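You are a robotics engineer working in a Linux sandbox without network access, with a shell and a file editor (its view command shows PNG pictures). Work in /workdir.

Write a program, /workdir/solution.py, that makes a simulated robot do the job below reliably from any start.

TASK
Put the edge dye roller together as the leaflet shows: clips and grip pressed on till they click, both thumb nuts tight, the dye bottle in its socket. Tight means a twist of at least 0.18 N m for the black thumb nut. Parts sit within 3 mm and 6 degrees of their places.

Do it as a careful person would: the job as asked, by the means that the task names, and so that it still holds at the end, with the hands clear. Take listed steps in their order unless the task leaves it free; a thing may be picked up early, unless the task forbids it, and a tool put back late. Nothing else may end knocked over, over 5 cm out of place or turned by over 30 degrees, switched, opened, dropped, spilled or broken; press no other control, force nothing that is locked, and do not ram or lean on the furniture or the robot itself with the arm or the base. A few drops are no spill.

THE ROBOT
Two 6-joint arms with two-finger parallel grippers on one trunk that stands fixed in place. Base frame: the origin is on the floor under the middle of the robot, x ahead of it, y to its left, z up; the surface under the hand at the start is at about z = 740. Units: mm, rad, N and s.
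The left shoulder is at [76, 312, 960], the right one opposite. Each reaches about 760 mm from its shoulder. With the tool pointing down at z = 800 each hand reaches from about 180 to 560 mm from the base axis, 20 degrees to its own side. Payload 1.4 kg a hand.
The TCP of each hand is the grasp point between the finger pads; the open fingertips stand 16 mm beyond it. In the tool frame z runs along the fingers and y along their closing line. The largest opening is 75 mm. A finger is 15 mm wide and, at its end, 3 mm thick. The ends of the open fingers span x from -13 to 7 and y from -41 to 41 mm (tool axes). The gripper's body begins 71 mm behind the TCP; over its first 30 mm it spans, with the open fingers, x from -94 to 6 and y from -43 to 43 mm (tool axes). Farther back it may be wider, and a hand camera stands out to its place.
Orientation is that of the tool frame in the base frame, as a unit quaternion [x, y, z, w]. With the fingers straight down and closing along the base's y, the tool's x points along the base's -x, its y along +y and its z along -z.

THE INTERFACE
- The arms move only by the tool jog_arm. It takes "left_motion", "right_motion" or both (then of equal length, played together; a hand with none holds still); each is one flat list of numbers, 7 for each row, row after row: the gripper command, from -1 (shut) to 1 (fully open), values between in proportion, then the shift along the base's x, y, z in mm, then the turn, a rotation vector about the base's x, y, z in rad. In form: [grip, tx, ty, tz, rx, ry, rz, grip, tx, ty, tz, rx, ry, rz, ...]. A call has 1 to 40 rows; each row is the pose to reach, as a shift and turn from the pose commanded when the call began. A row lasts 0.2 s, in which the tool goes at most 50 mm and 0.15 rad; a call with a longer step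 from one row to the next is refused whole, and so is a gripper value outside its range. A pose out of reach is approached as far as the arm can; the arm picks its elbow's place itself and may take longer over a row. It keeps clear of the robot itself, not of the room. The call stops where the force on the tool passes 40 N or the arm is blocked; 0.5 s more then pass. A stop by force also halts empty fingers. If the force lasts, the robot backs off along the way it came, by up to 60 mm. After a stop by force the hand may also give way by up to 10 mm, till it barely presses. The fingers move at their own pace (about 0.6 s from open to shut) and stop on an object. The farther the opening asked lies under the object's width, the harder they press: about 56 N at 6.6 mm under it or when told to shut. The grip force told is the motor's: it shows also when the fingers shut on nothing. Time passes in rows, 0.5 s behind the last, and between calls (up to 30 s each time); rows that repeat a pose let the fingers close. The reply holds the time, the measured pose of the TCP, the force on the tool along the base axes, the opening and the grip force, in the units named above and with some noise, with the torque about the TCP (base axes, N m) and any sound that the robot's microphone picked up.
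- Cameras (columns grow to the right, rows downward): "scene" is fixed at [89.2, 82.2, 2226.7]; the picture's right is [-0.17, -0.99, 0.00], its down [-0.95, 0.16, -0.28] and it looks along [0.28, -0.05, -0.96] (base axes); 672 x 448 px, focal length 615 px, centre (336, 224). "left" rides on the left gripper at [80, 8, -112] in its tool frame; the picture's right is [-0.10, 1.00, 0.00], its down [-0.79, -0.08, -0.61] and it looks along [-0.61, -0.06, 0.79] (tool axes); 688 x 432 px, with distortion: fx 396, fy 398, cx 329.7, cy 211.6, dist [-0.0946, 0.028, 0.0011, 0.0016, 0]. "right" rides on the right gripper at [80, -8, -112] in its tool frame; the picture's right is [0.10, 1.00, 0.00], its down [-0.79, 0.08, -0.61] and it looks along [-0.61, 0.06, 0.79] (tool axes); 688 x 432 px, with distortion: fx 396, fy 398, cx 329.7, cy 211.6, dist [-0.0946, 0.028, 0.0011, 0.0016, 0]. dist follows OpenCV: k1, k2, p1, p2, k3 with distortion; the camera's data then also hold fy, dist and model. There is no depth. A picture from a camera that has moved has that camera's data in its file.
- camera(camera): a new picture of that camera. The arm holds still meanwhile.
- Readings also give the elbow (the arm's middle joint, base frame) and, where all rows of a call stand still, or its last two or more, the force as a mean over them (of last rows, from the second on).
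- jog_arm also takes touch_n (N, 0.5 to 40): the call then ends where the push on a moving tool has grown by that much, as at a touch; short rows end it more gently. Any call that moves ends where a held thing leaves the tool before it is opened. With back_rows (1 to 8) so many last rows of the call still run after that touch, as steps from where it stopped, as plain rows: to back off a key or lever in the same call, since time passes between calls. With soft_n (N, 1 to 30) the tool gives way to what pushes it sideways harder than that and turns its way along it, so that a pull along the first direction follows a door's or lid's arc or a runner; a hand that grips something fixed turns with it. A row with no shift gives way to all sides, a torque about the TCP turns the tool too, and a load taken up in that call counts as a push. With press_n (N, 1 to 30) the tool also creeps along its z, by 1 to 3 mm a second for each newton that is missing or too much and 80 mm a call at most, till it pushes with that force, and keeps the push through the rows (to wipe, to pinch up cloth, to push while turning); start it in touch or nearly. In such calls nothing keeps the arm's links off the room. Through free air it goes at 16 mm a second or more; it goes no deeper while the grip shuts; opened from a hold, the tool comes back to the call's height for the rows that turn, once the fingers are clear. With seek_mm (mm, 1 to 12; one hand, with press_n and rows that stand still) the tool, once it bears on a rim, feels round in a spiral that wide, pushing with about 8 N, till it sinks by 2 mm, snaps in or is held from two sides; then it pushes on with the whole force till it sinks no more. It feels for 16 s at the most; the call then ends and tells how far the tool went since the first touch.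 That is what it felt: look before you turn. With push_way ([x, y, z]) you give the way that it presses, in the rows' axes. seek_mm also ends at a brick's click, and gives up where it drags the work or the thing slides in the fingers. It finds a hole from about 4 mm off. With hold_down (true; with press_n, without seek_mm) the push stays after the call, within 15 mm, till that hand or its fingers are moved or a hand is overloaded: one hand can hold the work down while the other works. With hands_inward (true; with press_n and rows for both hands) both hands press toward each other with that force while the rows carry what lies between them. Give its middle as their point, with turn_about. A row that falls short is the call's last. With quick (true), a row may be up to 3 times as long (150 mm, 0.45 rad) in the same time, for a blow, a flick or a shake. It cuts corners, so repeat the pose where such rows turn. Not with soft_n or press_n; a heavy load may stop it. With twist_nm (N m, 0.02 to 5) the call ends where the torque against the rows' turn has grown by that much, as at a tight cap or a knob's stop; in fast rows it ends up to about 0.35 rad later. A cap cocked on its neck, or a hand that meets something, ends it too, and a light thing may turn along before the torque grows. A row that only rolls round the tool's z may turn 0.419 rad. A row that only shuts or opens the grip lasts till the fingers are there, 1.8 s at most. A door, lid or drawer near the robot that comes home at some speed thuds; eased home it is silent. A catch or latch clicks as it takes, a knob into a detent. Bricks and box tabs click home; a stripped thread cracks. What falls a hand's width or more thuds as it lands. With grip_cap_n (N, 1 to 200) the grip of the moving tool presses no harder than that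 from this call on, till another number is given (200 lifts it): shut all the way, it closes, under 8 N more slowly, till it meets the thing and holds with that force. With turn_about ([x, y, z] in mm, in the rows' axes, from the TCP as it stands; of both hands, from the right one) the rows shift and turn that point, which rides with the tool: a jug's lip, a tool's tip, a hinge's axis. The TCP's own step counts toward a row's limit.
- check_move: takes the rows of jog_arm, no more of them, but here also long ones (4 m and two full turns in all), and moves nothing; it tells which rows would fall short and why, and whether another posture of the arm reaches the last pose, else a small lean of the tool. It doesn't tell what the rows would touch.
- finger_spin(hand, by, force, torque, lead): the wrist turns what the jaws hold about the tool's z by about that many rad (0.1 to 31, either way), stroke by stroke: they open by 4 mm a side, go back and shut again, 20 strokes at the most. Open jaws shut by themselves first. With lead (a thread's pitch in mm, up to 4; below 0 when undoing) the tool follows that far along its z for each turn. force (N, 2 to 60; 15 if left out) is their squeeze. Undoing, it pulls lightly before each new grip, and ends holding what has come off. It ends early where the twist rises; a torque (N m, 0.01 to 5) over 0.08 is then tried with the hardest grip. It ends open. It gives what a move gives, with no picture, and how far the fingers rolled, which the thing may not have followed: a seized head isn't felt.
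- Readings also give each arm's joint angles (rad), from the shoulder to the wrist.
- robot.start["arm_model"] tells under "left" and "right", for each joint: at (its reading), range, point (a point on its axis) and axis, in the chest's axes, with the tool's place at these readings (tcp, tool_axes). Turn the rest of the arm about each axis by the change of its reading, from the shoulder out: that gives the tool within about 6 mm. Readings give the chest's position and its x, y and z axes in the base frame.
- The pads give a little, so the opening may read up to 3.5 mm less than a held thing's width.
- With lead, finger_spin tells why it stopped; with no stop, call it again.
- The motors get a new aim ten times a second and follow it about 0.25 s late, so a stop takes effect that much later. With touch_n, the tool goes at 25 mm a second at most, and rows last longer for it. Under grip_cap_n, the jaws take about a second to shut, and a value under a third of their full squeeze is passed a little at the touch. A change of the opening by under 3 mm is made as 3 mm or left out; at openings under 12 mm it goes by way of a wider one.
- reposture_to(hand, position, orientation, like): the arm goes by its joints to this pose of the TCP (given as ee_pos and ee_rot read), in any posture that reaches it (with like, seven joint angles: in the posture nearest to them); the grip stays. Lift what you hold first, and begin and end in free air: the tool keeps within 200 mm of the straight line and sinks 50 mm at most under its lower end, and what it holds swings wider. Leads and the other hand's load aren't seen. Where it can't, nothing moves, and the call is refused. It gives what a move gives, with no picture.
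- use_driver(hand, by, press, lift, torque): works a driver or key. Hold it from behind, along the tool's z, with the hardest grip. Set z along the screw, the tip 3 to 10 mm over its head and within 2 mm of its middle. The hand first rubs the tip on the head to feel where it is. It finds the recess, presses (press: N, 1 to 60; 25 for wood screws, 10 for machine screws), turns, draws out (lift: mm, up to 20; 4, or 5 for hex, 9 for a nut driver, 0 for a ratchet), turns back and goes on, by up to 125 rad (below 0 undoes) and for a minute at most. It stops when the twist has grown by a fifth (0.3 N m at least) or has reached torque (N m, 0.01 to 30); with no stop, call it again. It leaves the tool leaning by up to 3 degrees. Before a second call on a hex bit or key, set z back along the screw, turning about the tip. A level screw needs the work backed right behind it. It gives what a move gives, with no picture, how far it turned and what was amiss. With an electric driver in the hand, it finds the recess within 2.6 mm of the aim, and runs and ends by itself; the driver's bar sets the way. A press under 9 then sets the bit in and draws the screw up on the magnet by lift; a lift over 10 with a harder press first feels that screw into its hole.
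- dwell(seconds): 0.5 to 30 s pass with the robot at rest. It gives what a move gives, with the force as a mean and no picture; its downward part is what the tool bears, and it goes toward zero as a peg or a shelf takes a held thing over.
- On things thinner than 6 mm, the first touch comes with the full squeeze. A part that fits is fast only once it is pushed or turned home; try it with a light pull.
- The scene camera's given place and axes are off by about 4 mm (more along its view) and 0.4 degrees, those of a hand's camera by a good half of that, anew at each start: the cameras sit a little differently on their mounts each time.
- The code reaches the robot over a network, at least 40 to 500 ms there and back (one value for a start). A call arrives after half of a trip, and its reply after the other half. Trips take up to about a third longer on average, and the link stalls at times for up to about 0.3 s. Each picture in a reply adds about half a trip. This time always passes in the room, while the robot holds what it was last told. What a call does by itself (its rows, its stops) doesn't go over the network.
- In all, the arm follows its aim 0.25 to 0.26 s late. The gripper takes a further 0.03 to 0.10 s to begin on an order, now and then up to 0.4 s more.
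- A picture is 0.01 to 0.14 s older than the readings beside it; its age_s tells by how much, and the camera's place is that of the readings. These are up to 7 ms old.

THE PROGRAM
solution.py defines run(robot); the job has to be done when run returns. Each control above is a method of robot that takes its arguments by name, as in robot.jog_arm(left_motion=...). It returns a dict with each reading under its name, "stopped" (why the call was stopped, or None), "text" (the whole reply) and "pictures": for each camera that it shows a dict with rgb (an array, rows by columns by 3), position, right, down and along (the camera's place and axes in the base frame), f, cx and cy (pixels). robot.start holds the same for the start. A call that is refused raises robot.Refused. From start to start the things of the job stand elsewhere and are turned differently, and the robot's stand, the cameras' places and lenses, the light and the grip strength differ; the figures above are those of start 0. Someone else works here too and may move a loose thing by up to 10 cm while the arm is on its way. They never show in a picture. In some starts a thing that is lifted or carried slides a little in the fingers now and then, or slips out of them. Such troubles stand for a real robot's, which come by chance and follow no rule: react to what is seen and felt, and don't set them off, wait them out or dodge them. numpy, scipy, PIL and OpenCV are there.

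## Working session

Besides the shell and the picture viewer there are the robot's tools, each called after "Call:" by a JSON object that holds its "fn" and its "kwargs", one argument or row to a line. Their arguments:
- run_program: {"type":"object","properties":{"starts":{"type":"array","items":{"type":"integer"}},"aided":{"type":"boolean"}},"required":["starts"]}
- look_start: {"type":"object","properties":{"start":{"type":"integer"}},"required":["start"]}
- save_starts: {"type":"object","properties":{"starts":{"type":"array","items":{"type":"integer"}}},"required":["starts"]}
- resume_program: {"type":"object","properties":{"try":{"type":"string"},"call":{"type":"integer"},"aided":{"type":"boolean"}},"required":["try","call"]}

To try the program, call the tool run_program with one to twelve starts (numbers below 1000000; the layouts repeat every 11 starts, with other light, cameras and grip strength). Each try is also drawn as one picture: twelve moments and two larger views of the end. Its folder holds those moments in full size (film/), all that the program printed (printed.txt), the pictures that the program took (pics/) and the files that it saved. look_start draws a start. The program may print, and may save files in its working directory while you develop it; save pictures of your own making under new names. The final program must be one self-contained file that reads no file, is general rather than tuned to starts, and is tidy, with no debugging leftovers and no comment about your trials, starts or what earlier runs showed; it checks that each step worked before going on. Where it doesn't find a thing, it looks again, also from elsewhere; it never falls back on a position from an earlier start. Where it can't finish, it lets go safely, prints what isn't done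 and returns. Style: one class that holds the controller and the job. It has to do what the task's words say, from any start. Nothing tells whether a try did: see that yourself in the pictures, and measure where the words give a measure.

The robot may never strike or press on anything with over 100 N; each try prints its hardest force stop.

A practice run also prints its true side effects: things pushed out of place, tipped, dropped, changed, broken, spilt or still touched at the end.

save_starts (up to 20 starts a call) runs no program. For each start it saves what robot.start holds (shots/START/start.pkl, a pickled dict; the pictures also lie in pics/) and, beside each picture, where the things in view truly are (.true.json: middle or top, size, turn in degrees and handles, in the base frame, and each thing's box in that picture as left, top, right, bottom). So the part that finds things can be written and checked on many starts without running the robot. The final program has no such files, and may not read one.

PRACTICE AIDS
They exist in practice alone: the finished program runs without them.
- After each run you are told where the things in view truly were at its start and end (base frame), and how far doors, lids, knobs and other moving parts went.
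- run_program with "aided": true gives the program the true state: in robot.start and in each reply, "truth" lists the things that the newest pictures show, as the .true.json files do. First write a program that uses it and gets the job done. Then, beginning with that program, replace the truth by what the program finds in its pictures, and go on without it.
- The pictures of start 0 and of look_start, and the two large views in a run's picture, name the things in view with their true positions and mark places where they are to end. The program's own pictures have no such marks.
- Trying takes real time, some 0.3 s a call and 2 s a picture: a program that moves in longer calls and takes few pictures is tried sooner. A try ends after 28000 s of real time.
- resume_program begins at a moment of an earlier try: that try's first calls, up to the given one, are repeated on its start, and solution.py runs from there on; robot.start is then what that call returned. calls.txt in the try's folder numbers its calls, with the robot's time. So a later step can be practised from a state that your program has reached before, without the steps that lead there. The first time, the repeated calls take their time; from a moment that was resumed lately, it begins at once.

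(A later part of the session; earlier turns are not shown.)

```bash
cd /workdir; cat src/d_see.py; cat dev/wrap.py
```

```text
# ---------------------------------------------------------------- finding and measuring shapes

WORK_AREA = np.array([(220.0, -700.0), (800.0, 700.0)])


def on_level(picture, camera, pixels, height):
    rays = sight(picture, camera, pixels)
    return camera[:3, 3] + rays * ((height - camera[2, 3]) / np.minimum(rays[:, 2], -0.02))[:, None]


def white_balance(picture, camera):
    """Gains that give the table top its usual colour."""
    spots = lattice((*WORK_AREA[0], TABLE), (*WORK_AREA[1], TABLE), 8)
    pixels, depth = project(picture, camera, spots)
    u, v = pixels[in_frame(picture, pixels, depth)].astype(int).T
    colours = picture['rgb'][v, u].astype(float)
    low, high = np.percentile(colours.min(axis=1), (72, 92))
    table = colours[(colours.min(axis=1) >= low) & (colours.min(axis=1) <= high)]
    return (TONES['table'] / table.mean(axis=0)).astype(np.float32)


def likeness(colours, tones):
    """How well colours pass for tones in some light, shade or gloss, from 0 to 1."""
    tones = np.asarray(tones, np.float32)
    size = norm(tones, axis=-1)
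    gloss = colours.min(axis=-1) - tones.min(axis=-1) * colours.max(axis=-1) / tones.max(axis=-1)
    colours = colours - np.clip(gloss, 0, 30)[..., None]
    along = (colours * tones).sum(-1) / size
    near = np.clip(along, 0.45 * size, 1.25 * size + 45)
    off = (colours * colours).sum(-1) - 2 * near * along + near * near
    return np.exp(-0.5 * off / (9 + 0.09 * near) ** 2)


def agreement(picture, line, where, strength, moved):
    """How well a picture bears out an outline, in edges and in colour, from 0 to 1."""
    fit = support(where, strength, moved, 1.0)[0]
    known = np.nan_to_num(norm(line.due, axis=1)) > 45
    inner = line.pixels + (moved[:, None] - 2.2) * line.normal
    colours = cv2.remap(picture['levels'], inner[None].astype(np.float32), None, cv2.INTER_LINEAR)[0]
    fit[known] *= 0.3 + 0.7 * likeness(colours[known], line.tones[known])
    weight = np.where(line.rim, 1.0, 0.35)
    return fit @ weight / (weight.sum() + 5)


def align(picture, camera, form, expected, spread, others, rng, seed=None):
    """Lays a shape on its edges, coarse to fine, given its expected pose and that pose's covariance.

    seed: a pose that is about right in the picture. Gives the pose, the information gained and the agreement;
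    None if the shape is out of sight."""
    root = np.linalg.cholesky(spread)
    pose, left_open = expected, spread
    if seed is not None:
        sight_line = carry(seed, form.middle) - camera[:3, 3]
        sideways = np.cross(np.eye(3), unit(sight_line)) @ lever(seed[:3, :3] @ form.middle)[:3]
        pose, left_open = seed, inv(inv(spread) + sideways.T @ sideways / (1 + form.radius / 40) ** 2)
    line = outline(picture, camera, form, pose, others + [(form, pose)])
    if len(line.points) < 12:
        return None
    J = np.c_[line.gain, np.cross(line.points - pose[:3, 3], line.gain)]
    span = np.clip(3 * np.percentile(np.sqrt((J @ left_open * J).sum(1)), 75), 4, 60)
    for _ in range(7):
        scale = min(1.0, 16 / span)
        shown = rescaled(picture, scale) if scale < 1 else picture
        line = outline(shown, camera, form, pose, others + [(form, pose)])
        if len(line.points) < 12:
            return None
        J = np.c_[line.gain, np.cross(line.points - pose[:3, 3], line.gain)]
        where, strength = edge_marks(shown, line, round(span * scale))
        change, information = best_shift(J, where, strength, root, gap(expected, pose), span * scale, rng)
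        pose, moved = nudged(pose, change), J @ change
        if span <= 5 and np.percentile(np.abs(moved), 90) < 1.2:
            break
        span = max(4, span / 3, min(span / 1.5, np.percentile(np.abs(moved), 90) / scale))
    return Record(pose=pose, information=information, agreement=agreement(shown, line, where, strength, moved))


def rescaled(picture, scale):
    levels = cv2.resize(picture['levels'], None, fx=scale, fy=scale,
                        interpolation=cv2.INTER_AREA if scale < 1 else cv2.INTER_CUBIC)
    return dict(picture, rgb=levels, levels=levels, f=picture['f'] * scale, fy=picture.get('fy', picture['f']) * scale,
                cx=(picture['cx'] + 0.5) * scale - 0.5, cy=(picture['cy'] + 0.5) * scale - 0.5)


def covered(picture, camera, items, grow):
    """A mask of the pixels that placed shapes cover."""
    mask = np.zeros(picture['rgb'].shape[:2], np.uint8)
    for form, pose in items:
        for solid in form.solids:
            pixels, depth = project(picture, camera, carry(pose, solid.corners))
            if (depth > 5).sum() >= 3:
                cv2.fillConvexPoly(mask, cv2.convexHull(pixels[depth > 5].round().astype(np.int32)), 1)
    return cv2.dilate(mask, np.ones((2 * grow + 1,) * 2, np.uint8)) > 0


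def edge_responses(picture, hidden, pad):
    """A function that gives, for a direction (0 to 11) and the tone on the inner side, where edges of that sort lie."""
    levels = cv2.GaussianBlur(picture['levels'], (0, 0), 0.7)
    gx, gy = (cv2.Sobel(levels, cv2.CV_32F, *order) / 8 for order in ((1, 0), (0, 1)))
    xx, xy, yy = (gx * gx).sum(2), (gx * gy).sum(2), (gy * gy).sum(2)
    floor = (1.5 + 0.02 * levels.mean(axis=2)) ** 2

    @cache
    def alike(tone):
        return likeness(levels, tone)

    def widened(edge):
        return cv2.GaussianBlur(cv2.dilate(edge, np.ones((3, 3), np.uint8)), (0, 0), 0.8)

    @cache
    def response(direction, tone, stands_out):
        c, s = np.cos(direction * np.pi / 6), np.sin(direction * np.pi / 6)
        edge = (np.float32(c * c - s * s) * (xx - yy) + np.float32(4 * c * s) * xy) / (xx + yy + floor)
        inner, outer = (np.roll(alike(tone), (round(k * s), round(k * c)), (0, 1)) if tone else 1 for k in (2, -2))
        if stands_out:
            edge = widened((0.25 + 0.75 * np.maximum(edge, 0)) * (0.05 + 0.95 * inner) * (1 - 0.85 * outer))
        else:
            edge = widened(np.maximum(edge, 0) * (0.05 + 0.95 * inner)) * (1 - widened(np.maximum(-edge, 0)))
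        return np.pad(np.where(hidden, np.float32(0.12), edge), pad, constant_values=0.12)

    return response


def scan(picture, camera, sort, turns, low, high, floor, hiding):
    """Slides a part's outlines over the stretch of table from low to high; gives (score, pose), best first.

    turns: the orientations to try; floor: the height it would rest on; hiding: placed shapes in front of it."""
    centre = np.r_[(low + high) / 2, floor]
    away = norm(centre - camera[:3, 3])
    scale = float(np.clip((14 + sort.radius / 5) * away / (sort.radius * picture['f']), 0.15, 2.2))
    small, pad = rescaled(picture, scale), 200
    response = edge_responses(small, covered(small, camera, hiding, 2), pad)
    size = np.array(small['rgb'].shape[1::-1])
    tiles = np.ceil((high - low) / (0.3 * away)).astype(int)
    half = np.r_[(high - low) / tiles / 2, 0]
    found = []
    for index in np.ndindex(*tiles):
        place = np.r_[low, floor] + half * (2 * np.r_[index, 0] + 1)
        aloft = place + Z * sort.middle[2]
        window, depth = project(small, camera, aloft + half * [(a, b, 0) for a in SIDES for b in SIDES])
        (u0, v0), (u1, v1) = (np.clip(w, 0, size).astype(int) for w in (window.min(axis=0), window.max(axis=0) + 1))
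        if depth.min() < 60 or u1 - u0 < 3 or v1 - v0 < 3:
            continue
        for R in turns:
            pose = resting(sort, R, place)
            middle = carry(pose, sort.middle)
            line = outline(small, camera, sort.laden, pose, [(sort.laden, pose)], border=-pad)
            offsets = np.clip(np.round(line.pixels - project(small, camera, middle)[0]), -pad, pad).astype(int) + pad
            directions = np.round(np.arctan2(*line.normal.T[::-1]) * 6 / np.pi).astype(int) % 12
            known = np.nan_to_num(norm(line.due, axis=1)) > 45
            total, weights = np.zeros((v1 - v0, u1 - u0), np.float32), 1e-6
            for k in np.linspace(0, len(offsets) - 1, min(len(offsets), 40 + int(sort.radius / 2))).astype(int):
                tone = () if np.isnan(line.tones[k, 0]) else tuple(line.tones[k])
                edges = response(directions[k] % (12 if tone else 6), tone, known[k])
                weight = 1.0 if line.rim[k] else 0.4
                total += np.float32(weight) * edges[v0 + offsets[k, 1]:, u0 + offsets[k, 0]:][:v1 - v0, :u1 - u0]
                weights += weight
            for _ in range(2):
                v, u = np.unravel_index(total.argmax(), total.shape)
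                spot = on_level(small, camera, (u0 + u, v0 + v), middle[2])[0]
                found.append((total[v, u] / weights, shifted(pose, spot - middle)))
                cv2.circle(total, (int(u), int(v)), 10, 0, -1)
    return sorted(found, key=lambda f: -f[0])


def distinct(found, sort, count, apart, turned=np.inf):
    """The first few of scored poses that differ in place, or in the way their axes lie, from those before."""
    kept = []
    for score, pose in found:
        if len(kept) < count and all(
                norm(carry(pose, sort.middle) - carry(other, sort.middle)) > apart
                or norm(rotvec(nearest_spin(sort, pose, other)[:3, :3] @ other[:3, :3].T)) > rad(turned)
                for _, other in kept):
            kept.append((score, pose))
    return kept


def fitted_mount(picture, mount, opening, rng):
    """A hand camera's true pose on its tool, from where the open fingers show."""
    items = [(FINGERS[side], frame((0, side * opening / 2, 0))) for side in SIDES]
    fitted = mount
    for span in (24, 8, 5):
        lines = [outline(picture, fitted, *item, items) for item in items]
        J = np.concatenate([-np.c_[e.gain, np.cross(e.points - fitted[:3, 3], e.gain)][e.rim] for e in lines])
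        where, strength = (np.concatenate([marks[e.rim] for marks, e in zip(both, lines)])
                           for both in zip(*[edge_marks(picture, e, span) for e in lines]))
        root = np.sqrt(doubt(3, 3, 0.3, 0.3))
        fitted = nudged(fitted, best_shift(J, where, strength, root, gap(mount, fitted), span, rng)[0])
    return fitted
"""dev wrapper: logging, snapshots, resume"""
exec(open('/workdir/dev/env.py').read())
import io,copy,traceback
KINDS={k.name:k for k in FIXTURES+STEPS}
class P(pickle.Pickler):
    def persistent_id(s,o):
        if isinstance(o,Record) and hasattr(o,'spins') and KINDS.get(o.name) is o: return o.name
class U(pickle.Unpickler):
    def persistent_load(s,n): return KINDS[n]
def dumps(o):
    b=io.BytesIO(); P(b).dump(o); return b.getvalue()
def loads(b): return U(io.BytesIO(b)).load()
class Spy:
    def __init__(s,r,n=0): s.r=r; s.n=n; s.start=r.start; s.Refused=r.Refused; s.clock=r.start.get('clock',0); s.truth=r.start.get('truth'); s.job=None
    def __getattr__(s,name):
        def f(**k):
            if s.job is not None: s.job.snapshot()
            s.n+=1; r=getattr(s.r,name)(**k); s.clock=r.get('clock',s.clock); s.truth=r.get('truth',s.truth)
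            if name=='camera' and s.job is not None:
                p=r['pictures'][k['camera']]; pickle.dump((dict(p,rgb=cv2.imencode('.png',p['rgb'],[cv2.IMWRITE_PNG_COMPRESSION,1])[1]),k['camera']),open(f'st/p{s.n}.pkl','wb'))
            if name!='camera':
                x=[l for l in r['text'].split('\n') if l and not l.startswith(('left_','right_','chest','clock','left joints','right joints','stops so far'))]
                if x: s.job.log('   !!',' / '.join(x)[:330])
                pickle.dump((s.n,name,k,{a:b for a,b in r.items() if a not in('pictures','truth')}),s.job.mvf); s.job.mvf.flush()
            return r
        return f
SKIP=('robot','logf','mvf','overview','reply','t0')
def fmt(v,d=1): return '('+' '.join(f'{x:.{d}f}' for x in np.ravel(v))+')'
def tw(t): return fmt(t[:3])+fmt(np.degrees(t[3:]))
def pf(M): return fmt(M[:3,3])+fmt(Rotation.from_matrix(M[:3,:3]).as_euler('ZYX',degrees=True))
class Dev(Job):
    def __init__(s,robot,state=None,n=0):
        s.logf=open('log.txt','w'); s.mvf=open('mv.pkl','wb'); os.makedirs('st',exist_ok=True); s.t0=time.process_time(); s.line=[]
        spy=Spy(robot,n)
        if state is None: Job.__init__(s,spy)
        else:
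            s.__dict__.update(loads(open(state,'rb').read())); s.robot=spy; s.overview=None; s.line=[]
        spy.job=s
    def log(s,*a):
        s.flush(); print(f'[{s.robot.n} {s.robot.clock:.0f}s]',*a,file=s.logf,flush=True)
    def flush(s):
        if s.line: l=s.line; s.line=[]; print('      ',' '.join(l),file=s.logf,flush=True)
    def snapshot(s):
        open(f'st/{s.robot.n}.pkl','wb').write(dumps({k:v for k,v in s.__dict__.items() if k not in SKIP}))
    def snap(s,arm):
        v=Job.snap(s,arm); s.flush(); s.line=[f'pic{s.robot.n} {arm.name[0]}']; return v
    def measure(s,view,thing,*k):
        def rel(): return inv(s.tool(view.arm))@s.pose_of(thing)
        a=rel(); r=Job.measure(s,view,thing,*k); d=in_axes(s.tool(view.arm))@gap(rel(),a)
        s.line.append(f'{thing.sort.name[:7]}:{r:.2f}{fmt(d[:3])}{np.degrees(norm(d[3:])):.1f}' if r is not None else f'{thing.sort.name}:-'); return r
    def recognise(s,view,sort,spot,reach,*k):
        f=Job.recognise(s,view,sort,spot,reach,*k)
        s.log('recognise',sort.name,fmt(spot,0),reach,*((f'{f.score:.2f}',pf(f.fit.pose),'askew'*int(f.own_doubt[2,2]>1)) if f else ())); return f
    def find(s,sort):
        Job.find(s,sort); t=s.known(sort)[-1]; s.log('FOUND',sort.name,pf(t.pose))
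    def note(s,what,thing,seat,*x):
        x=[round(v,2) if isinstance(v,float) else v for v in x]
        if thing is None: return s.log(('== ' if not x else '')+what,*x)
        a=thing.arm; s.log(what,thing.sort.name,seat,tw(s.off_seat(thing,seat)),*x,*(('F',fmt(a.force),'lag',fmt(s.tool(a)[:3,3]-s.planned(a)[:3,3])) if a else ()))
    def pick(s,move):
        thing=move.thing; T=thing.pose@move.spin@move.grasp.pose@move.skew; G=move.goal@move.grasp.pose
        s.log('PICK',thing.sort.name,pf(thing.pose),move.arm.name,'seat',move.seat,f'cost {move.cost:.1f} w {move.grasp.pinch.width} skew {fmt(np.degrees(rotvec(move.skew)),0)} z',fmt(T[:3,2],2),'x',fmt(T[:3,0],2),'-> z',fmt(G[:3,2],2),'x',fmt(G[:3,0],2)); Job.pick(s,move)
        s.log('held',f'open {move.arm.opening}','vs plan',tw(gap(thing.pose@move.grasp.pose,np.eye(4))))
    def lose(s,thing,why):
        s.log('LOST',thing.sort.name,why); Job.lose(s,thing,why)
    def go(s,fn,limit=2400):
        lib.watchdog(limit)
        try: fn()
        except BaseException: s.log(traceback.format_exc()); print(traceback.format_exc()[-700:])
        s.snapshot(); s.log('END cpu',round(time.process_time()-s.t0))
        for a in s.arms: s.log(a.name,'flaws',fmt(np.degrees(a.flaws[:6])))
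def restore(run,n):
    """the job as it was after call n of a run (offline)"""
    j=Job.__new__(Job); j.__dict__.update(loads(open(f'/workdir/runs/{run}/st/{n}.pkl','rb').read())); return j
def picture(run,k):
    d=f'/workdir/runs/{run}'
    if os.path.exists(f'{d}/st/p{k}.pkl'):
        p,h=pickle.load(open(f'{d}/st/p{k}.pkl','rb')); p['rgb']=cv2.imdecode(p['rgb'],1); return p,h
    calls=[int(l.split()[0]) for l in open(d+'/calls.txt') if 'camera' in l]
    f=[x for x in sorted(glob.glob(d+'/pics/*.json')) if '/000_' not in x and 'true' not in x][calls.index(k)]; p=json.load(open(f)); p={a:(np.array(b) if isinstance(b,list) else b) for a,b in p.items()}
    p['rgb']=cv2.imread(f[:-5]+'.png')[:,:,::-1].copy(); return p,f[:-5].split('_')[-1]
```

```bash
cd /workdir; sed -n 1,400p src/e_job.py
```

```text
# ---------------------------------------------------------------- the job

CRUISE = TABLE + 125
GONE, SEEN, SURE = 0.27, 0.4, 0.52
PICK_GAP, RELEASE_GAP = 6.0, 4.0
SKEWS = [frame(12 * Z, rot(rad(tilt))) @ frame(-12 * Z)
         for tilt in sorted(product(range(-21, 22, 7), (0, LEAN_STEP / 2), range(-21, 22, 7)), key=norm)]
PECKS = lattice((-5, -5, 0), (5, 5, 0), 0.5)[:, :2]
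PATIENCE = 16


class Job:
    """Keeps an estimate of the arms and of everything on the table, and puts the roller together."""

    def __init__(self, robot):
        self.robot = robot
        self.rng = np.random.default_rng(0)
        self.things = []
        self.spread = np.diag(np.r_[FLAW_DOUBT, FLAW_DOUBT, np.zeros(6 * 20)])
        self.arms = [self.new_arm('left', 1, slice(0, FLAWS)), self.new_arm('right', -1, slice(FLAWS, 2 * FLAWS))]
        self.overview = None
        self.hints = {}
        self.heard = []
        self.setbacks = 0

    def new_arm(self, name, side, slot):
        start = self.robot.start
        read = frame(start[name + '_ee_pos'], Rotation.from_quat(start[name + '_ee_rot']).as_matrix())
        picture = start['pictures'][name]
        given = inv(read) @ given_camera(picture)
        gains = white_balance(picture, given_camera(picture))
        opening = start[name + '_gripper_width']
        return Record(name=name, side=side, slot=slot, shoulder=np.add(start['chest position'], (60, 300 * side, 0)),
                      read=read, aim=read, opening=opening, asked=WIDEST, force=ORIGIN, torque=ORIGIN,
                      flaws=np.zeros(FLAWS), given=given, gains=[gains], load=None, width=0.0, parked=False,
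                      mount=fitted_mount(dict(picture, levels=picture['rgb'] * gains), given, opening, self.rng))

    # ------------------------------------------------------------ what is where
    # One Kalman filter holds the errors of both arms' readings and of every thing's pose.
    # The pose of a held thing is kept in the tool frame.

    def tool(self, arm):
        """Where the hand truly is."""
        return nudged(arm.read, flaw_basis(arm.shoulder, arm.read) @ arm.flaws)

    def pose_of(self, thing):
        return thing.pose if thing.arm is None else self.tool(thing.arm) @ thing.pose

    def known(self, sort):
        return [thing for thing in self.things if thing.sort is sort]

    def loose(self, sort):
        return [thing for thing in self.known(sort) if thing.seat is None]

    @property
    def base(self):
        return self.known(BASE)[0]

    def standing(self, *but):
        """The things that no hand holds, as placed shapes."""
        return [(t.sort.form, t.pose) for t in self.things if t.arm is None and not any(t is b for b in but)]

    def add(self, sort, pose, own_doubt, on=None):
        first = min(set(range(2 * FLAWS, len(self.spread), 6)) - {t.slot.start for t in self.things})
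        thing = Record(sort=sort, pose=pose, slot=slice(first, first + 6), arm=None, seat=None, due=None,
                       agreement=0.0)
        self.things.append(thing)
        self.tie(thing, self.riding(pose, on), own_doubt)
        return thing

    def forget(self, thing):
        self.things = [t for t in self.things if t is not thing]
        self.tie(thing, self.riding(thing.pose, None), 0)

    def riding(self, pose, on):
        """How the error of a pose follows from the state, where it rides on a thing or an arm."""
        rows = np.zeros((6, len(self.spread)))
        if any(on is arm for arm in self.arms):
            rows[:, on.slot] = lever(pose[:3, 3] - self.tool(on)[:3, 3]) @ flaw_basis(on.shoulder, on.read)
        elif on is not None:
            rows[:, on.slot] = lever(pose[:3, 3] - on.pose[:3, 3])
        return rows

    def tie(self, thing, rows, own_doubt):
        shared = rows @ self.spread
        self.spread[thing.slot], self.spread[:, thing.slot] = shared, shared.T
        self.spread[thing.slot, thing.slot] = shared @ rows.T + own_doubt

    def loosen(self, thing, more_doubt):
        self.spread[thing.slot, thing.slot] += more_doubt

    def relative(self, arm, thing):
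        """How the error of a thing's pose, as the arm's camera would see it, follows from the state."""
        if thing.arm is arm:
            rows = self.riding(None, None)
            rows[:, thing.slot] = in_axes(self.tool(arm))
            return rows
        return self.riding(thing.pose, thing) - self.riding(thing.pose, arm)

    def fuse(self, view, thing, fit):
        rows = self.relative(view.arm, thing)
        prior = rows @ self.spread @ rows.T
        ray = unit(fit.pose[:3, 3] - self.camera_of(view.arm)[:3, 3])
        floor = doubt(0.15, 0.15, 12 / thing.sort.radius + 0.05, 12 / thing.sort.radius + 0.05)
        floor[:3, :3] += 0.5 ** 2 * np.outer(ray, ray)
        soften = inv(np.eye(6) + fit.information @ floor)
        pull = soften @ (inv(prior) + fit.information) @ gap(fit.pose, self.pose_of(thing))
        gain = self.spread @ rows.T @ inv(np.eye(6) + soften @ fit.information @ prior)
        change = gain @ pull
        self.spread -= gain @ soften @ fit.information @ rows @ self.spread
        self.spread = (self.spread + self.spread.T) / 2
        for arm in self.arms:
            arm.flaws = arm.flaws + change[arm.slot]
        for each in self.things:
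            twist, axis = change[each.slot], each.pose[:3, :3] @ each.sort.axis * each.sort.round
            each.pose = nudged(each.pose, np.r_[twist[:3], twist[3:] - axis * (axis @ twist[3:])])

    def absorb(self, reply):
        for arm in self.arms:
            read = frame(reply[arm.name + '_ee_pos'], Rotation.from_quat(reply[arm.name + '_ee_rot']).as_matrix())
            moved = distance(read, arm.read)
            keep = np.r_[np.ones(FLAWS - 6), [np.exp(-moved / 150 - min(moved / 15, 0.15))] * 6]
            arm.flaws = arm.flaws * keep
            self.spread[arm.slot] *= keep[:, None]
            self.spread[:, arm.slot] *= keep
            self.spread[arm.slot, arm.slot] += np.diag(FLAW_DOUBT * (1 - keep ** 2))
            arm.read, arm.opening = read, reply[arm.name + '_gripper_width']
            arm.force, arm.torque = (np.array(reply[arm.name + key]) for key in ('_wrist_force', '_ft_torque'))

    # ------------------------------------------------------------ moving
    # Goals are true poses; arm.aim is the read pose at which the present command would leave an unloaded arm.

    def room(self, arm, poses):
        """How much room the arm has left to its limits, with the hand truly at these poses."""
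        shift = arm.flaws[10:13] - mid_flaws(*arm.shoulder)[1][:3] @ arm.flaws[:10]
        return inverse(arm.shoulder + shift, poses, arm.flaws[:6])[1]

    def command_for(self, arm, goal, push=ORIGIN, sway=0.0):
        """The command that brings the hand to a true pose and makes it push (N) and twist (N mm) there.

        sway: how far to lean on each joint besides, as a multiple of what its friction takes up."""
        read = nudged(goal, -flaw_basis(arm.shoulder, goal) @ arm.flaws)
        wrench = np.r_[push, ORIGIN][:6]
        if arm.load:
            weight = Z * arm.load.sort.weight
            wrench += np.r_[weight, np.cross(goal[:3, :3] @ carry(arm.load.pose, arm.load.sort.middle), weight)]
        q = inverse(arm.shoulder, read)[0]
        give = jacobian(arm.shoulder, q).T @ wrench / 1000 / STIFFNESS + DRAG * sway
        return nudged(read, gap(forward(arm.shoulder, q + give), forward(arm.shoulder, q)))

    def send(self, arm, commands, **options):
        """Plays commands, one a row; tells whether the arm went all the way."""
        rows = []
        for command in commands:
            before = rows[-1] if rows else arm.aim
            count = int(distance(command, before) / 44) + 1
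            rows += [nudged(before, gap(command, before) * (k + 1) / count) for k in range(count)]
        arm.parked = False
        for first in range(0, len(rows), 40):
            motion = [float(v) for row in rows[first:first + 40]
                      for v in (2 * arm.asked / WIDEST - 1, *gap(row, arm.aim))]
            reply = self.robot.jog_arm(**{arm.name + '_motion': motion}, **options)
            self.absorb(reply)
            self.heard.append(str(reply.get('heard')))
            stopped = reply['stopped'] or 'out of reach' in reply['text']
            arm.aim = arm.read if stopped else rows[:first + 40][-1]
            self.check_grip(arm)
            if stopped:
                return False
        return True

    def check_grip(self, arm):
        """Notices by the fingers' opening that a held part has slipped out or round."""
        if arm.load and abs(arm.opening - arm.width) > np.clip(arm.width / 2, 0.5, 3):
            if arm.opening < 0.5:
                self.lose(arm.load, 'has slipped out')
            arm.width = arm.opening
            raise RuntimeError(f'the {arm.load.sort.name} has slipped in the fingers')

    def planned(self, arm):
        """The true pose that the present command aims for."""
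        here = self.tool(arm)
        return nudged(here, gap(arm.aim, self.command_for(arm, here)))

    def rock_through(self, arm, *stations):
        """Goes by stations of (pose, push, rows), rocking the joints so that their friction doesn't bend the way."""
        path = [arm.aim]
        for pose, push, rows in stations:
            start, end = path[-1], self.command_for(arm, pose, push)
            path += [nudged(start, gap(end, start) * (k + 1) / rows) for k in range(rows)]
        path = path[1:] + [end] * 3
        rock = gap(self.command_for(arm, pose, push, 1.3), end)
        return self.send(arm, [nudged(command, rock * (-1) ** (left + 1) * min(1, left / 3))
                               for command, left in zip(path, reversed(range(len(path))))])

    def creep(self, arm, goal, pace=3.0, push=ORIGIN):
        """Goes slowly and straight to a pose, at pace mm a row."""
        rows = int(distance(arm.aim, self.command_for(arm, goal, push)) / pace) + 1
        return self.rock_through(arm, (goal, push, int(np.clip(rows, 2, 36))))

    def rise(self, arm, height):
        self.creep(arm, within_reach(arm.shoulder, shifted(self.tool(arm), height * Z)), pace=5)

    def settle(self, arm, goal, within=1.0):
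        """Goes straight to a pose in free air, and corrects till it is there."""
        for _ in range(2):
            command = self.command_for(arm, goal)
            lead = line_to(arm.aim, command, 12) if distance(arm.aim, command) > 6 else []
            shake = [self.command_for(arm, goal, sway=sway) for sway in (1.8, -1.5, 1.2, -0.9, 0.6, 0)]
            if not self.send(arm, lead + shake):
                break
            off = gap(self.tool(arm), goal)
            arm.aim = nudged(arm.aim, off * (0.7 if norm(off[:3]) > 2.5 else 0.45))
            if norm(off * (1, 1, 0.5, 50, 50, 50)) < within:
                break

    def bulk(self, arm):
        """Points on the hand and what it holds, in the tool frame."""
        if arm.load:
            return np.r_[skin(arm.opening), carry(arm.load.pose, arm.load.sort.form.rows[::3, 0])]
        return np.r_[skin(arm.opening), skin(arm.asked)]

    def raised(self, arm, pose):
        """The pose, lifted clear of what stands below it and brought within reach."""
        points = carry(pose, self.bulk(arm))
        lack = (height_at(self.maps()[-1], points) - points[:, 2]).max()
        return within_reach(arm.shoulder, shifted(pose, Z * max(lack, 0)))

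    def travel(self, arm, goal):
        """Goes up as far as needed, across and down to a pose, with the other arm out of the way."""
        for other in self.arms:
            if other is not arm and not other.parked and not self.is_home(arm, goal):
                self.park(other)
        for _ in range(3):
            start = self.planned(arm)
            q0, q1 = inverse(arm.shoulder, np.array([start, goal]))[0]
            ends = [forward(arm.shoulder, q0 + (q1 - q0) * s) for s in np.linspace(0, 1, 9)]
            length = sum(map(distance, ends, ends[1:]))
            across = np.array([forward(arm.shoulder, q0 + (q1 - q0) * s) for s in np.r_[0, eased(length, 38)]])
            points = self.bulk(arm) @ across[:, :3, :3].transpose(0, 2, 1) + across[:, None, :3, 3]
            ground = height_at(self.maps()[-1], points) + (14 if length > 60 else 0)
            if norm((goal - start)[:2, 3]) > 130:
                ground = np.maximum(ground, CRUISE)
            lack = (ground - points[..., 2]).max(axis=1)
            level = (across[:, 2, 3] + lack)[lack > 0].max(initial=0)
            across[:, 2, 3] = np.maximum(across[:, 2, 3], level)
            path = list(across[1:])
            if level > start[2, 3] + 1:
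                path = line_to(start, across[0], 30) + path
            if level > goal[2, 3] + 1:
                path += line_to(across[-1], goal, 24)
            commands = [within_reach(arm.shoulder, self.command_for(arm, pose)) for pose in path]
            if self.send(arm, commands) or distance(arm.read, commands[-1]) < 20:
                return
            self.rise(arm, 40)
        raise RuntimeError(f'the {arm.name} arm is blocked')

    def home(self, arm):
        return frame(arm.shoulder + (120, 330 * arm.side, 70), aimed(70 * arm.side, 15, 0))

    def is_home(self, arm, pose):
        return distance(pose, self.home(arm)) < 1

    def park(self, arm):
        if not arm.parked:
            self.travel(arm, self.home(arm))
            arm.parked = True

    def maps(self, *but):
        return height_maps(self.standing(*but))

    def open_to(self, arm, opening, commands=(), **options):
        """Opens or shuts the fingers, and then plays commands."""
        arm.asked = float(np.clip(opening, 0, WIDEST))
        return self.send(arm, [arm.aim, *commands], **options)

    # ------------------------------------------------------------ seeing

    def camera_of(self, arm):
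        return self.tool(arm) @ arm.mount

    def snap(self, arm):
        picture = self.robot.camera(camera=arm.name)['pictures'][arm.name]
        arm.read = given_camera(picture) @ inv(arm.given)
        if len(arm.gains) < 7 and picture['along'][2] < -0.6:
            arm.gains.append(white_balance(picture, self.camera_of(arm)))
        return Record(arm=arm, picture=dict(picture, levels=picture['rgb'] * np.median(arm.gains, axis=0).astype('f')))

    def around(self, arm, but=None):
        """Everything but one thing that can show in the arm's camera, as placed shapes."""
        return hand_items(self.tool(arm), arm.opening) + [
            (t.sort.form, self.pose_of(t)) for t in self.things if t is not but]

    def measure(self, view, thing, seed=None, form=None):
        """Corrects the estimate by a thing's edges; gives how well they agree, or None if it is out of sight."""
        rows = self.relative(view.arm, thing)
        fit = align(view.picture, self.camera_of(view.arm), form or thing.sort.form, self.pose_of(thing),
                    rows @ self.spread @ rows.T, self.around(view.arm, thing), self.rng, seed)
        thing.agreement = fit and fit.agreement
        if fit and fit.agreement > SEEN:
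            self.fuse(view, thing, fit)
        return thing.agreement

    def look(self, arm, *wanted, but=None):
        """Takes a picture, and measures the wanted things after the largest others in it."""
        view = self.snap(arm)
        camera, marks = self.camera_of(arm), []
        for thing in self.things:
            if thing.arm is None and not any(thing is w for w in (but, *wanted)):
                pixels, depth = project(view.picture, camera, carry(thing.pose, thing.sort.form.corners))
                size = in_frame(view.picture, pixels, depth).mean() * thing.sort.radius / max(depth.mean(), 100)
                if size > 0.08 and depth.mean() < 420:
                    marks.append((size, thing))
        for thing in [t for _, t in sorted(marks, key=lambda m: -m[0])[:3]] + list(wanted):
            self.measure(view, thing)
        return view

    def go_and_look(self, spot, *wanted, away=230, side=0, but=None):
        """Looks at a spot from a free place, in a new direction each time that side is another number."""
        best = []
        heights = self.maps()[-1]
        for arm in (arm for arm in self.arms if arm.load is None):
            azimuth, points = heading(spot - arm.shoulder), skin(WIDEST)
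            for pitch in (-15, 0, 12, 24, 36):
                for roll in (-70, -35, 0, 35, 70):
                    R = aimed(azimuth, pitch, roll)
                    ray = R @ unit((-0.5, 0, 0.86))
                    for back in range(away, away + 160, 15):
                        pose = frame(spot - ray * back - R @ arm.mount[:3, 3], R)
                        placed = carry(pose, points)
                        if (placed[:, 2] > np.maximum(height_at(heights, placed) + 12, self.lowest_safe())).all():
                            room = self.room(arm, pose)
                            cost = (back / 60 + abs(ray[2] + 0.8) * 12 + abs(roll - 45 * side) / 25
                                    + 1.5 * arm.parked + norm(spot - arm.shoulder) / 100)
                            if room > 0.06:
                                best.append((cost, arm, pose))
                            break
        if not best:
            raise RuntimeError('a place cannot be looked at')
        _, arm, pose = min(best, key=lambda b: b[0])
        arm.asked = WIDEST
        self.travel(arm, pose)
        return self.look(arm, *wanted, but=but)

    def lowest_safe(self):
        """How low a hand may go over ground that has not been looked at."""
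        return TABLE + 55 if self.known(BOTTLE) and all(map(self.known, FIXTURES)) else CRUISE

    def floor_at(self, point):
        for thing in self.things:
            if thing.sort in FIXTURES:
                slab = thing.sort.form.solids[0].corners.max(axis=0)
                if (np.abs(carry(inv(thing.pose), point)[:2]) < slab[:2]).all():
                    return TABLE + slab[2]
        return TABLE

    def recognise(self, view, sort, spot, reach, hints=()):
        """The best fit of a part that is not known yet within reach of a spot, lying flat or else askew."""
        arm, fixture = view.arm, sort in FIXTURES
        camera, others = self.camera_of(arm), self.around(arm)
        hiding = hand_items(self.tool(arm), arm.opening) + self.standing(*[t for t in self.things if t.sort in FIXTURES])
        found = scan(view.picture, camera, sort, stances(sort, 6 if fixture else 15), spot[:2] - reach,
                     spot[:2] + reach, TABLE, hiding)

        def tried(pose, own_doubt):
            rows = self.riding(pose, arm)
            fit = align(view.picture, camera, sort.laden, pose, own_doubt + rows @ self.spread @ rows.T, others,
                        self.rng, pose)
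            return [Record(fit=fit, guess=pose, own_doubt=own_doubt, score=fit.agreement)] if fit else []

        flat = []
        for _, pose in distinct(found, sort, 3 if fixture else 7, sort.radius / 2, 25):
            ray = carry(pose, sort.middle) - camera[:3, 3]
            floor = self.floor_at(carry(pose, sort.middle) + ray * 9 / ray[2])
            flat += tried(shifted(pose, ray * (floor - TABLE) / ray[2]), doubt(6, 0.4, 0.3, 7))
        flat.sort(key=lambda f: -f.score)
        heights = self.maps()[-1]
        askew = [f for each in flat[:0 if fixture else 3]
                 if height_at(heights, carry(each.fit.pose, sort.form.corners)).max() > TABLE + MARGINS[-1] + 2
                 for f in tried(each.fit.pose, doubt(5, 5, 9, 5)) if lowest(sort.form, f.fit.pose) > TABLE - 6]
        hinted = [f for pose in hints for f in tried(pose, doubt(3, 0.9, 1.5, 3))]
        return max(hinted + flat + askew, key=lambda f: f.score - 0.06 * (f.own_doubt[2, 2] > 1), default=None)

    def adopt(self, view, sort, found):
        thing = self.add(sort, found.guess, found.own_doubt + doubt(30, 0, 0, 10))
        self.measure(view, thing, found.fit.pose, sort.laden)
        thing.agreement = None
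        return thing

    def leads(self, sort):
        """Places where the scene camera shows something like that part, which no known thing accounts for."""
        if self.overview is None:
            for arm in self.arms:
                self.park(arm)
            picture = self.robot.camera(camera='scene')['pictures']['scene']
            self.overview = dict(picture, levels=picture['rgb'] * white_balance(picture, given_camera(picture)))
        hiding = self.standing(*[t for t in self.things if t.sort in FIXTURES and sort not in FIXTURES])
        turns = stances(sort, 6 if sort in FIXTURES else 15 if sort.radius > 30 else 45)
```

```bash
cd /workdir; sed -n 400,760p src/e_job.py
```

```text
        turns = stances(sort, 6 if sort in FIXTURES else 15 if sort.radius > 30 else 45)
        found = scan(self.overview, given_camera(self.overview), sort, turns, *WORK_AREA, TABLE, hiding)
        spots = [carry(pose, sort.middle) for _, pose in distinct(found, sort, 12, max(30, sort.radius * 0.7))]
        return [spot for spot in spots if self.in_range(spot)][:6]

    def in_range(self, spot):
        return WORK_AREA[0, 0] - 20 < spot[0] and min(norm(spot - arm.shoulder) for arm in self.arms) < 745

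    def places_to_look(self, sort, hints):
        for pose in hints:
            yield carry(pose, sort.middle), 50, 0
        for pose in hints[-1:]:
            yield carry(pose, sort.middle), 130, 1
            self.overview = None
        for spot in self.leads(sort):
            yield spot, 45, 0
        for spot in lattice((310, -600, TABLE), (710, 600, TABLE), 200):
            yield spot, 130, -1

    def find(self, sort):
        """Looks for one more thing of a sort: where it was last, where the scene camera shows its like, everywhere."""
        hints = self.hints.get(sort.name, ())
        least = SEEN + 0.2 * (sort in (CHEEK, PLATE))
        for spot, reach, side in self.places_to_look(sort, hints):
            if not self.in_range(spot):
                continue
            view = self.go_and_look(spot, away=int(200 + sort.radius / 2 + reach / 2), side=side)
            found = self.recognise(view, sort, spot, reach, hints)
            if not found or found.score < least or not self.in_range(found.fit.pose[:3, 3]):
                continue
            thing = self.adopt(view, sort, found)
            for rider, place in sort.riders:
                self.add(rider, thing.pose @ frame(place), doubt(1.0, 0.4, 0.6, 0.8), thing)
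            if sort in FIXTURES and found.score > SURE:
                return
            spot = carry(thing.pose, sort.middle)
            view = self.go_and_look(spot, thing, away=int(190 + sort.radius / 2), side=side - 1 if side > -1 else 1)
            if sort in FIXTURES or (thing.agreement or 0) > max(least + 0.03, found.score - 0.15, 0.95 - found.score):
                return
            self.forget(thing)
            found = self.recognise(view, sort, spot, 35)
            if found and found.score > least + SURE - SEEN:
                self.adopt(view, sort, found)
                return
        self.overview = None
        raise RuntimeError(f'no {sort.name} can be found')

    # ------------------------------------------------------------ planning

    def grasp_costs(self, sort, grasps, poses, maps, finger_gap, steepest, run_up=ORIGIN):
        """What it costs to hold a part, by pose, arm, grasp and spin of the part."""
        turned = np.array(poses)[:, None] @ sort.spins
        local = np.array([g.pose for g in grasps])
        own, widths, spots = (np.array(v) for v in zip(*[(g.cost, g.pinch.width, g.spot) for g in grasps]))
        up = turned[..., 2, :3]
        n, s, g = np.nonzero((np.abs(up @ local[:, :3, 1].T) < np.sin(rad(steepest)))
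                             & (up @ local[:, :3, 2].T < -0.2) & np.isfinite(own))
        tools = turned[n, s] @ local[g]
        before = tools.copy()
        before[:, :3, 3] += run_up
        above = before.copy()
        above[:, 2, 3] += 25
        room = np.array([np.min([self.room(arm, p) for p in (tools, before, above)], axis=0) for arm in self.arms])
        free = np.zeros(len(tools))
        for width in set(widths):
            k = np.flatnonzero((widths[g] == width) & (room.max(axis=0) > 0.03))
            points = np.r_[skin(min(width + 2 * finger_gap, WIDEST)), skin(width)[:2 * len(FINGER_SKIN):2]]
            free[k] = clearance(maps, tools[k], points)
            if abs(run_up[1]) > 1:
                free[k] = np.minimum(free[k], clearance(maps, before[k], points))
        overhang = np.einsum('kij,kj->ki', turned[n, s, :3, :3], sort.middle - spots[g])
        twist = sort.weight * (np.cross(overhang, Z) * tools[:, :3, 1]).sum(axis=1)
        cost = (own[g] + np.interp(free, (0, *MARGINS), (np.inf, 5, 1.6, 0.4, 0)) + (twist / 25) ** 2
                + 2 * (1 + tools[:, 2, 2]) + 4 * tools[:, 2, 1] ** 2
                + np.where(room > 0.03, 40 * np.maximum(0.25 - room, 0) ** 2 + 0.03 / np.maximum(room, 0.03), np.inf))
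        table = np.full((len(turned), 2, len(grasps), len(sort.spins)), np.inf, np.float32)
        table[n, :, g, s] = np.nan_to_num(cost.T, nan=np.inf, posinf=np.inf)
        return table

    def best_spins(self, *how):
        table = self.grasp_costs(*how)
        return table.min(axis=3), table.argmin(axis=3)

    def free_spots(self, thing, maps):
        """A few places on the bare table, with room around them, to set a part down."""
        room = cv2.distanceTransform((maps[0] < TABLE + 2).astype(np.uint8), cv2.DIST_L2, 3)
        spots = lattice((290, -520, TABLE), (560, 520, TABLE), 15)
        wide = height_at(room, spots) - thing.sort.radius
        in_the_way = np.exp(-((spots[:, 1] - self.base.pose[1, 3]) / 130) ** 2) * (thing.sort is BOTTLE)
        worth = np.minimum(wide, 65) - np.abs(spots[:, 1]) / 25 - np.abs(spots[:, 0] - 380) / 8 - 40 * in_the_way
        chosen = []
        for k in np.argsort(-worth):
            if wide[k] > 25 and len(chosen) < 4 and all(norm(spots[k] - other) > 130 for other in chosen):
                chosen.append(spots[k])
        return chosen

    def first_grasps(self, thing, grasps, maps):
        """What it costs to take a part up, by arm and grasp; with the part's spin and the hand's skew for each.

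        A small part that can hardly be reached is pinched askew, to bring it nearer."""
        sort = thing.sort
        if thing.arm:
            cost = np.full((2, len(grasps)), np.inf)
            cost[int(thing.arm is self.arms[1]), -1] = 0
            return cost, np.zeros(cost.shape, int), np.zeros(cost.shape, int)
        tables = [self.best_spins(sort, grasps, [thing.pose], maps, PICK_GAP, 22)]
        for skew in SKEWS[1:] if sort.radius < 60 else ():
            extra = 3 + np.square(np.degrees(norm(rotvec(skew))) / 9)
            if min(costs.min() for costs, _ in tables) < extra + 5:
                break
            askew = [Record(pose=g.pose @ skew, pinch=g.pinch, spot=g.spot,
                            cost=g.cost + extra if g.pinch.cost < 1 else np.inf) for g in grasps]
            tables.append(self.best_spins(sort, askew, [thing.pose], maps, PICK_GAP + 1, 32))
        costs, spins = (np.concatenate(both) for both in zip(*tables))
        costs = costs + self.rng.uniform(0, 1.5 * self.setbacks, costs.shape)
        best = costs.argmin(axis=0)
        return costs.min(axis=0), np.take_along_axis(spins, best[None], 0)[0], best

    def plan(self, thing, seat, aside=False, without=None):
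        """The first move on the cheapest way of a part to its seat, by way of the table where it must be.

        aside: the first move has to end on the table; without: a thing to think away."""
        sort, maps = thing.sort, self.maps(thing, without)
        grasps = grasps_of(sort)
        if thing.arm:
            grasps = grasps + [Record(pose=inv(thing.pose), pinch=Record(width=thing.arm.width), spot=sort.middle, cost=0)]
        start, spin, skew = self.first_grasps(thing, grasps, maps)
        goals = [shifted(self.seat_pose(sort, seat), sort.drop * Z)]
        (fit,), (end_spin,) = self.best_spins(sort, grasps, goals, maps, RELEASE_GAP, 46, -sort.way * (sort.entry + 6))
        total = np.where((skew > 0) | aside, np.inf, start + fit)
        a, g = np.unravel_index(total.argmin(), total.shape)
        goal, cost = goals[0] @ sort.spins[end_spin[a, g]], total[a, g]
        spots = self.free_spots(thing, maps) if cost > 14 else ()
        if len(spots):
            goals = [resting(sort, R, spot) for spot in spots for R in stances(sort, 30, fallen=False)]
            take, spins = self.best_spins(sort, grasps, goals, maps, PICK_GAP, 8)
            leans = round(360 / LEAN_STEP)
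            tips = (0, -1, 1, -2, 2) if sort in LOOSE or sort is GRIP else (0,)
            index = np.arange(len(grasps))
            like = np.array([np.where(index < len(sort.grasps), index // leans * leans + (index + k) % leans, index)
                             for k in tips])
            put = take[:, :, like] + 0.7 * np.square(tips)[:, None]
            to_go = fit
            for _ in range(3):
                onward = put.min(axis=2) + 10 + np.minimum((take + to_go).min(axis=(1, 2)), 1000)[:, None, None]
                to_go = np.minimum(fit, onward.min(axis=0))
            if (start + onward).min() < min(cost, np.inf if aside else 1000):
                n, a, g = np.unravel_index((start + onward).argmin(), onward.shape)
                other = like[put[n, a, :, g].argmin(), g]
                goal = goals[n] @ sort.spins[spins[n, a, other]] @ grasps[other].pose @ inv(grasps[g].pose)
                goal, cost, seat = shifted(goal, Z * (TABLE - lowest(sort.form, goal))), (start + onward).min(), None
        if not np.isfinite(cost):
            return None
        return Record(thing=thing, arm=self.arms[a], grasp=grasps[g], spin=sort.spins[spin[a, g]],
                      skew=SKEWS[skew[a, g]], goal=goal, end_spin=sort.spins[end_spin[a, g]], seat=seat, cost=cost)

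    def hosts(self, sort, seat):
        """The fitted parts that are to take a part."""
        return [t for t in self.known(sort.host) if t.seat is not None and (len(sort.seats) == 1 or t.seat == seat)]

    def seat_pose(self, sort, seat):
        """Where a part is to go, given how far ahead or back the parts that take it have come to sit."""
        offsets = [misplacement(host.sort, host.pose, self.base.pose @ host.sort.seats[host.seat])[:3]
                   @ self.base.pose[:3, 0] for host in self.hosts(sort, seat)]
        return self.base.pose @ shifted(sort.seats[seat], X * np.mean(offsets or 0))

    def off_seat(self, thing, seat):
        """The twist from a part's seat to where it is."""
        return misplacement(thing.sort, self.pose_of(thing), self.seat_pose(thing.sort, seat))

    def before_seat(self, thing, seat):
        """How far a part is before a seat, and its shift to the side of the way in, in the base's axes."""
        off = self.off_seat(thing, seat)[:3] @ self.base.pose[:3, :3]
        height = -off @ thing.sort.way
        return height, off + height * thing.sort.way

    def is_at(self, thing, seat, within):
        height, aside = self.before_seat(thing, seat)
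        return norm(aside) < 6 and -5 < height < within

    def way_in(self, sort):
        return self.base.pose[:3, :3] @ sort.way

    # ------------------------------------------------------------ taking and letting go

    def stand_off(self, arm, pose, back=45):
        """Goes to where the camera overlooks what a hand at that pose would reach."""
        self.travel(arm, self.raised(arm, shifted(pose, 10 * Z - back * pose[:3, 2])))

    def over(self, thing, tool):
        """The tool pose, moved up along its pads till the fingertips clear a part."""
        top = carry(thing.pose, thing.sort.form.corners)[:, 2].max()
        height = np.clip(top - carry(tool, FINGER_SKIN)[:, 2].min() + 5, 8, 45)
        return shifted(tool, height * unit(Z - tool[2, 1] * tool[:3, 1]))

    def lose(self, thing, why):
        """Gives a part up as missing, and keeps the poses where it most likely is."""
        sort, hints = thing.sort, [self.pose_of(thing)]
        if thing.arm:
            thing.arm.load = None
            places = [thing.origin] + [self.seat_pose(sort, seat) for seat in range(len(sort.seats))]
            hints = ([pose for pose in places if norm((pose - hints[0])[:2, 3]) < 30]
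                     + [resting(sort, hints[0][:3, :3], np.r_[carry(hints[0], sort.middle)[:2], TABLE])])
        if thing.seat is None or sort is NUT:
            self.hints[sort.name] = hints
            self.forget(thing)
        raise RuntimeError(f'the {sort.name} {why}')

    def expect(self, arm, thing, least):
        self.look(arm, thing)
        if (thing.agreement or 0) < least:
            self.lose(thing, 'is not where it was')

    def close_in(self, arm, thing, grasp, width):
        """Brings the open fingers to a pose, given in a standing part's frame, round a width of it."""
        arm.asked = WIDEST
        self.stand_off(arm, self.over(thing, thing.pose @ grasp))
        self.loosen(thing, doubt(1.5, 0.3, 0.5, 1.5))
        self.expect(arm, thing, SEEN)
        arm.asked = min(width + 2 * PICK_GAP, WIDEST)
        self.travel(arm, self.over(thing, thing.pose @ grasp))
        self.settle(arm, self.over(thing, thing.pose @ grasp), within=1.5)
        self.expect(arm, thing, GONE)
        self.creep(arm, thing.pose @ grasp)
        for _ in range(3):
            self.look(arm, thing)
            if norm(gap(self.tool(arm), thing.pose @ grasp) * (1, 1, 1, 40, 40, 40)) < 1.7:
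                break
            self.settle(arm, thing.pose @ grasp)

    def slide_doubt(self, thing, slide, twist):
        """The covariance of a held part's pose after it may have slid between the pads."""
        carried = lever(thing.pose[:3, 3] - (0, 0, 9))
        sizes = np.r_[slide, 0.2 + slide / 20, slide, rad((0.3 + twist / 12, twist, 0.3 + twist / 12))]
        return carried @ np.diag(sizes ** 2) @ carried.T

    def take_hold(self, arm, thing, pinch):
        """Shuts the fingers, which squares the part to the pads as far as the opening shows it."""
        pose, thing.origin = inv(self.tool(arm)) @ thing.pose, thing.pose
        point, axis = carry(pose, pinch.point), pose[:3, :3] @ pinch.axis
        squaring = rotvec(swing(axis, Y * np.sign(axis[1])))
        self.open_to(arm, 0)
        if not max(pinch.width - 4.5, 0.5) < arm.opening < pinch.width + 2 + 16 * norm(squaring):
            self.lose(thing, 'was missed')
        unsure = squaring * (0.5 if arm.opening > pinch.width + 0.3 else 0.1)
        R = rot(squaring - unsure) @ pose[:3, :3]
        thing.pose, thing.arm, thing.best = frame(point * (1, 0, 1) - R @ pinch.point, R), arm, 0.0
        arm.load, arm.width = thing, arm.opening
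        unsure = lever(-R @ pinch.point) @ np.r_[ORIGIN, unsure]
        self.tie(thing, self.riding(None, None), self.slide_doubt(thing, 1 + norm(unsure[3:]) * 8, 2.0)
                 + doubt(0.3, 0.3, 0.5, 0.5) + np.outer(unsure, unsure))

    def check_hold(self, thing, *wanted, slide=1.0):
        """Measures a held part, and what lies beyond it; searches wider if it shows worse than it did."""
        self.loosen(thing, self.slide_doubt(thing, slide, 1.5 * slide))
        view = self.look(thing.arm, thing, *wanted)
        if (thing.agreement or 0) < max(SEEN, thing.best - 0.13):
            self.loosen(thing, self.slide_doubt(thing, 5, 12))
            self.measure(view, thing)
        thing.best = max(thing.best - 0.04, thing.agreement or 0)

    def draw_out(self, thing):
        """Takes a held part straight out of the seat that it is at, or else straight up."""
        sort = thing.sort
        at_seat = any(self.is_at(thing, seat, sort.entry + 4) for seat in range(len(sort.seats)))
        self.creep(thing.arm, shifted(self.tool(thing.arm), 22 * (-self.way_in(sort) if at_seat else Z)))

    def pick(self, move):
        thing = move.thing
        thing.pose = thing.pose @ move.spin
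        self.close_in(move.arm, thing, move.grasp.pose @ move.skew, move.grasp.pinch.width + 6 * norm(rotvec(move.skew)))
        self.take_hold(move.arm, thing, move.grasp.pinch)
        self.draw_out(thing)
        self.check_hold(thing)

    def unload(self, thing):
        """Counts a held part as standing where it is."""
        arm = thing.arm
        rows = self.riding(self.pose_of(thing), arm) + self.relative(arm, thing)
        thing.pose, thing.arm, arm.load = self.pose_of(thing), None, None
        self.tie(thing, rows, doubt(0.8, 0.8, 1.2, 1.2))

    def let_go(self, arm, thing):
        """Takes the push off, opens the fingers and draws them away from a part."""
        if thing.arm:
            self.unload(thing)
        tool = self.tool(arm)
        self.send(arm, line_to(arm.aim, arm.read, 15))
        self.open_to(arm, arm.opening + 1 + 2 * RELEASE_GAP)
        self.creep(arm, within_reach(arm.shoulder, self.over(thing, tool)))
        self.stand_off(arm, self.planned(arm), 35)
        self.open_to(arm, WIDEST)

    def touch_down(self, thing):
        """Lowers a held part till it bears on something, and leaves it there to be found anew."""
        arm = thing.arm
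        for _ in range(30):
            before = self.tool(arm)[2, 3]
            self.creep(arm, shifted(self.planned(arm), -6 * Z), pace=2)
            if self.tool(arm)[2, 3] - self.planned(arm)[2, 3] > 3.5 and before - self.tool(arm)[2, 3] < 3:
                break
        self.let_go(arm, thing)
        self.hints[thing.sort.name] = [thing.pose]
        self.forget(thing)

    def set_down(self, thing, goal):
        arm = thing.arm
        self.travel(arm, self.raised(arm, shifted(goal @ inv(thing.pose), 20 * Z)))
        self.check_hold(thing, slide=2)
        self.settle(arm, shifted(goal @ inv(thing.pose), 8 * Z), within=2)
        self.touch_down(thing)

    def put_aside(self, thing):
        """Brings a part, held or not, to a free place on the table."""
        if thing.arm:
            self.draw_out(thing)
            self.check_hold(thing, slide=3)
        move = self.plan(thing, 0, aside=True)
        if not thing.arm:
            if move is None:
                raise RuntimeError(f'the {thing.sort.name} cannot be reached')
            self.pick(move)
        self.set_down(thing, move.goal if move else thing.origin)

    def back_off(self):
        """Frees the empty hands after a mishap, and lifts them clear."""
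        for arm in self.arms:
            if not arm.load and not arm.parked:
                if arm.asked < arm.opening - 0.5:
                    self.open_to(arm, arm.opening + 2 * PICK_GAP)
                self.rise(arm, 35)

    # ------------------------------------------------------------ fitting
    # The cameras bring a part to within a millimetre or two of its way in; the rest is done by touch.

    def entering(self, move, height, aside=ORIGIN, twist=0.0):
        """The tool pose that holds a part at some height before its seat."""
        sort = move.thing.sort
        return (self.seat_pose(sort, move.seat) @ frame(aside - height * sort.way, turn(sort.way, twist))
                @ move.end_spin @ inv(move.thing.pose))

    def check_aim(self, move, slide):
        self.check_hold(move.thing, self.base, *self.hosts(move.thing.sort, move.seat), slide=slide)

    def line_up(self, move):
        """Brings a held part just before its way in."""
        thing, arm = move.thing, move.arm
        self.check_aim(move, slide=2)
        home = shifted(self.entering(move, thing.sort.stop + thing.sort.drop), 2.5 * Z)
        if self.room(arm, home) < -0.02 or not clearance(self.maps(), home[None], skin(arm.opening))[0]:
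            raise RuntimeError(f'the {thing.sort.name} lies badly in the fingers')
        for _ in range(3):
            self.settle(arm, self.entering(move, thing.sort.entry + 6), within=1.1)
            self.check_aim(move, slide=0.3)
            if norm(np.r_[self.before_seat(thing, move.seat)[1], self.off_seat(thing, move.seat)[3:] * 40]) < 1.5:
                break
        self.note('lined up', thing, move.seat)

    def lower(self, move, aside):
        """Lets a part in by short steps till it bears on something; gives the height at which it does."""
        height = self.before_seat(move.thing, move.seat)[0]
```

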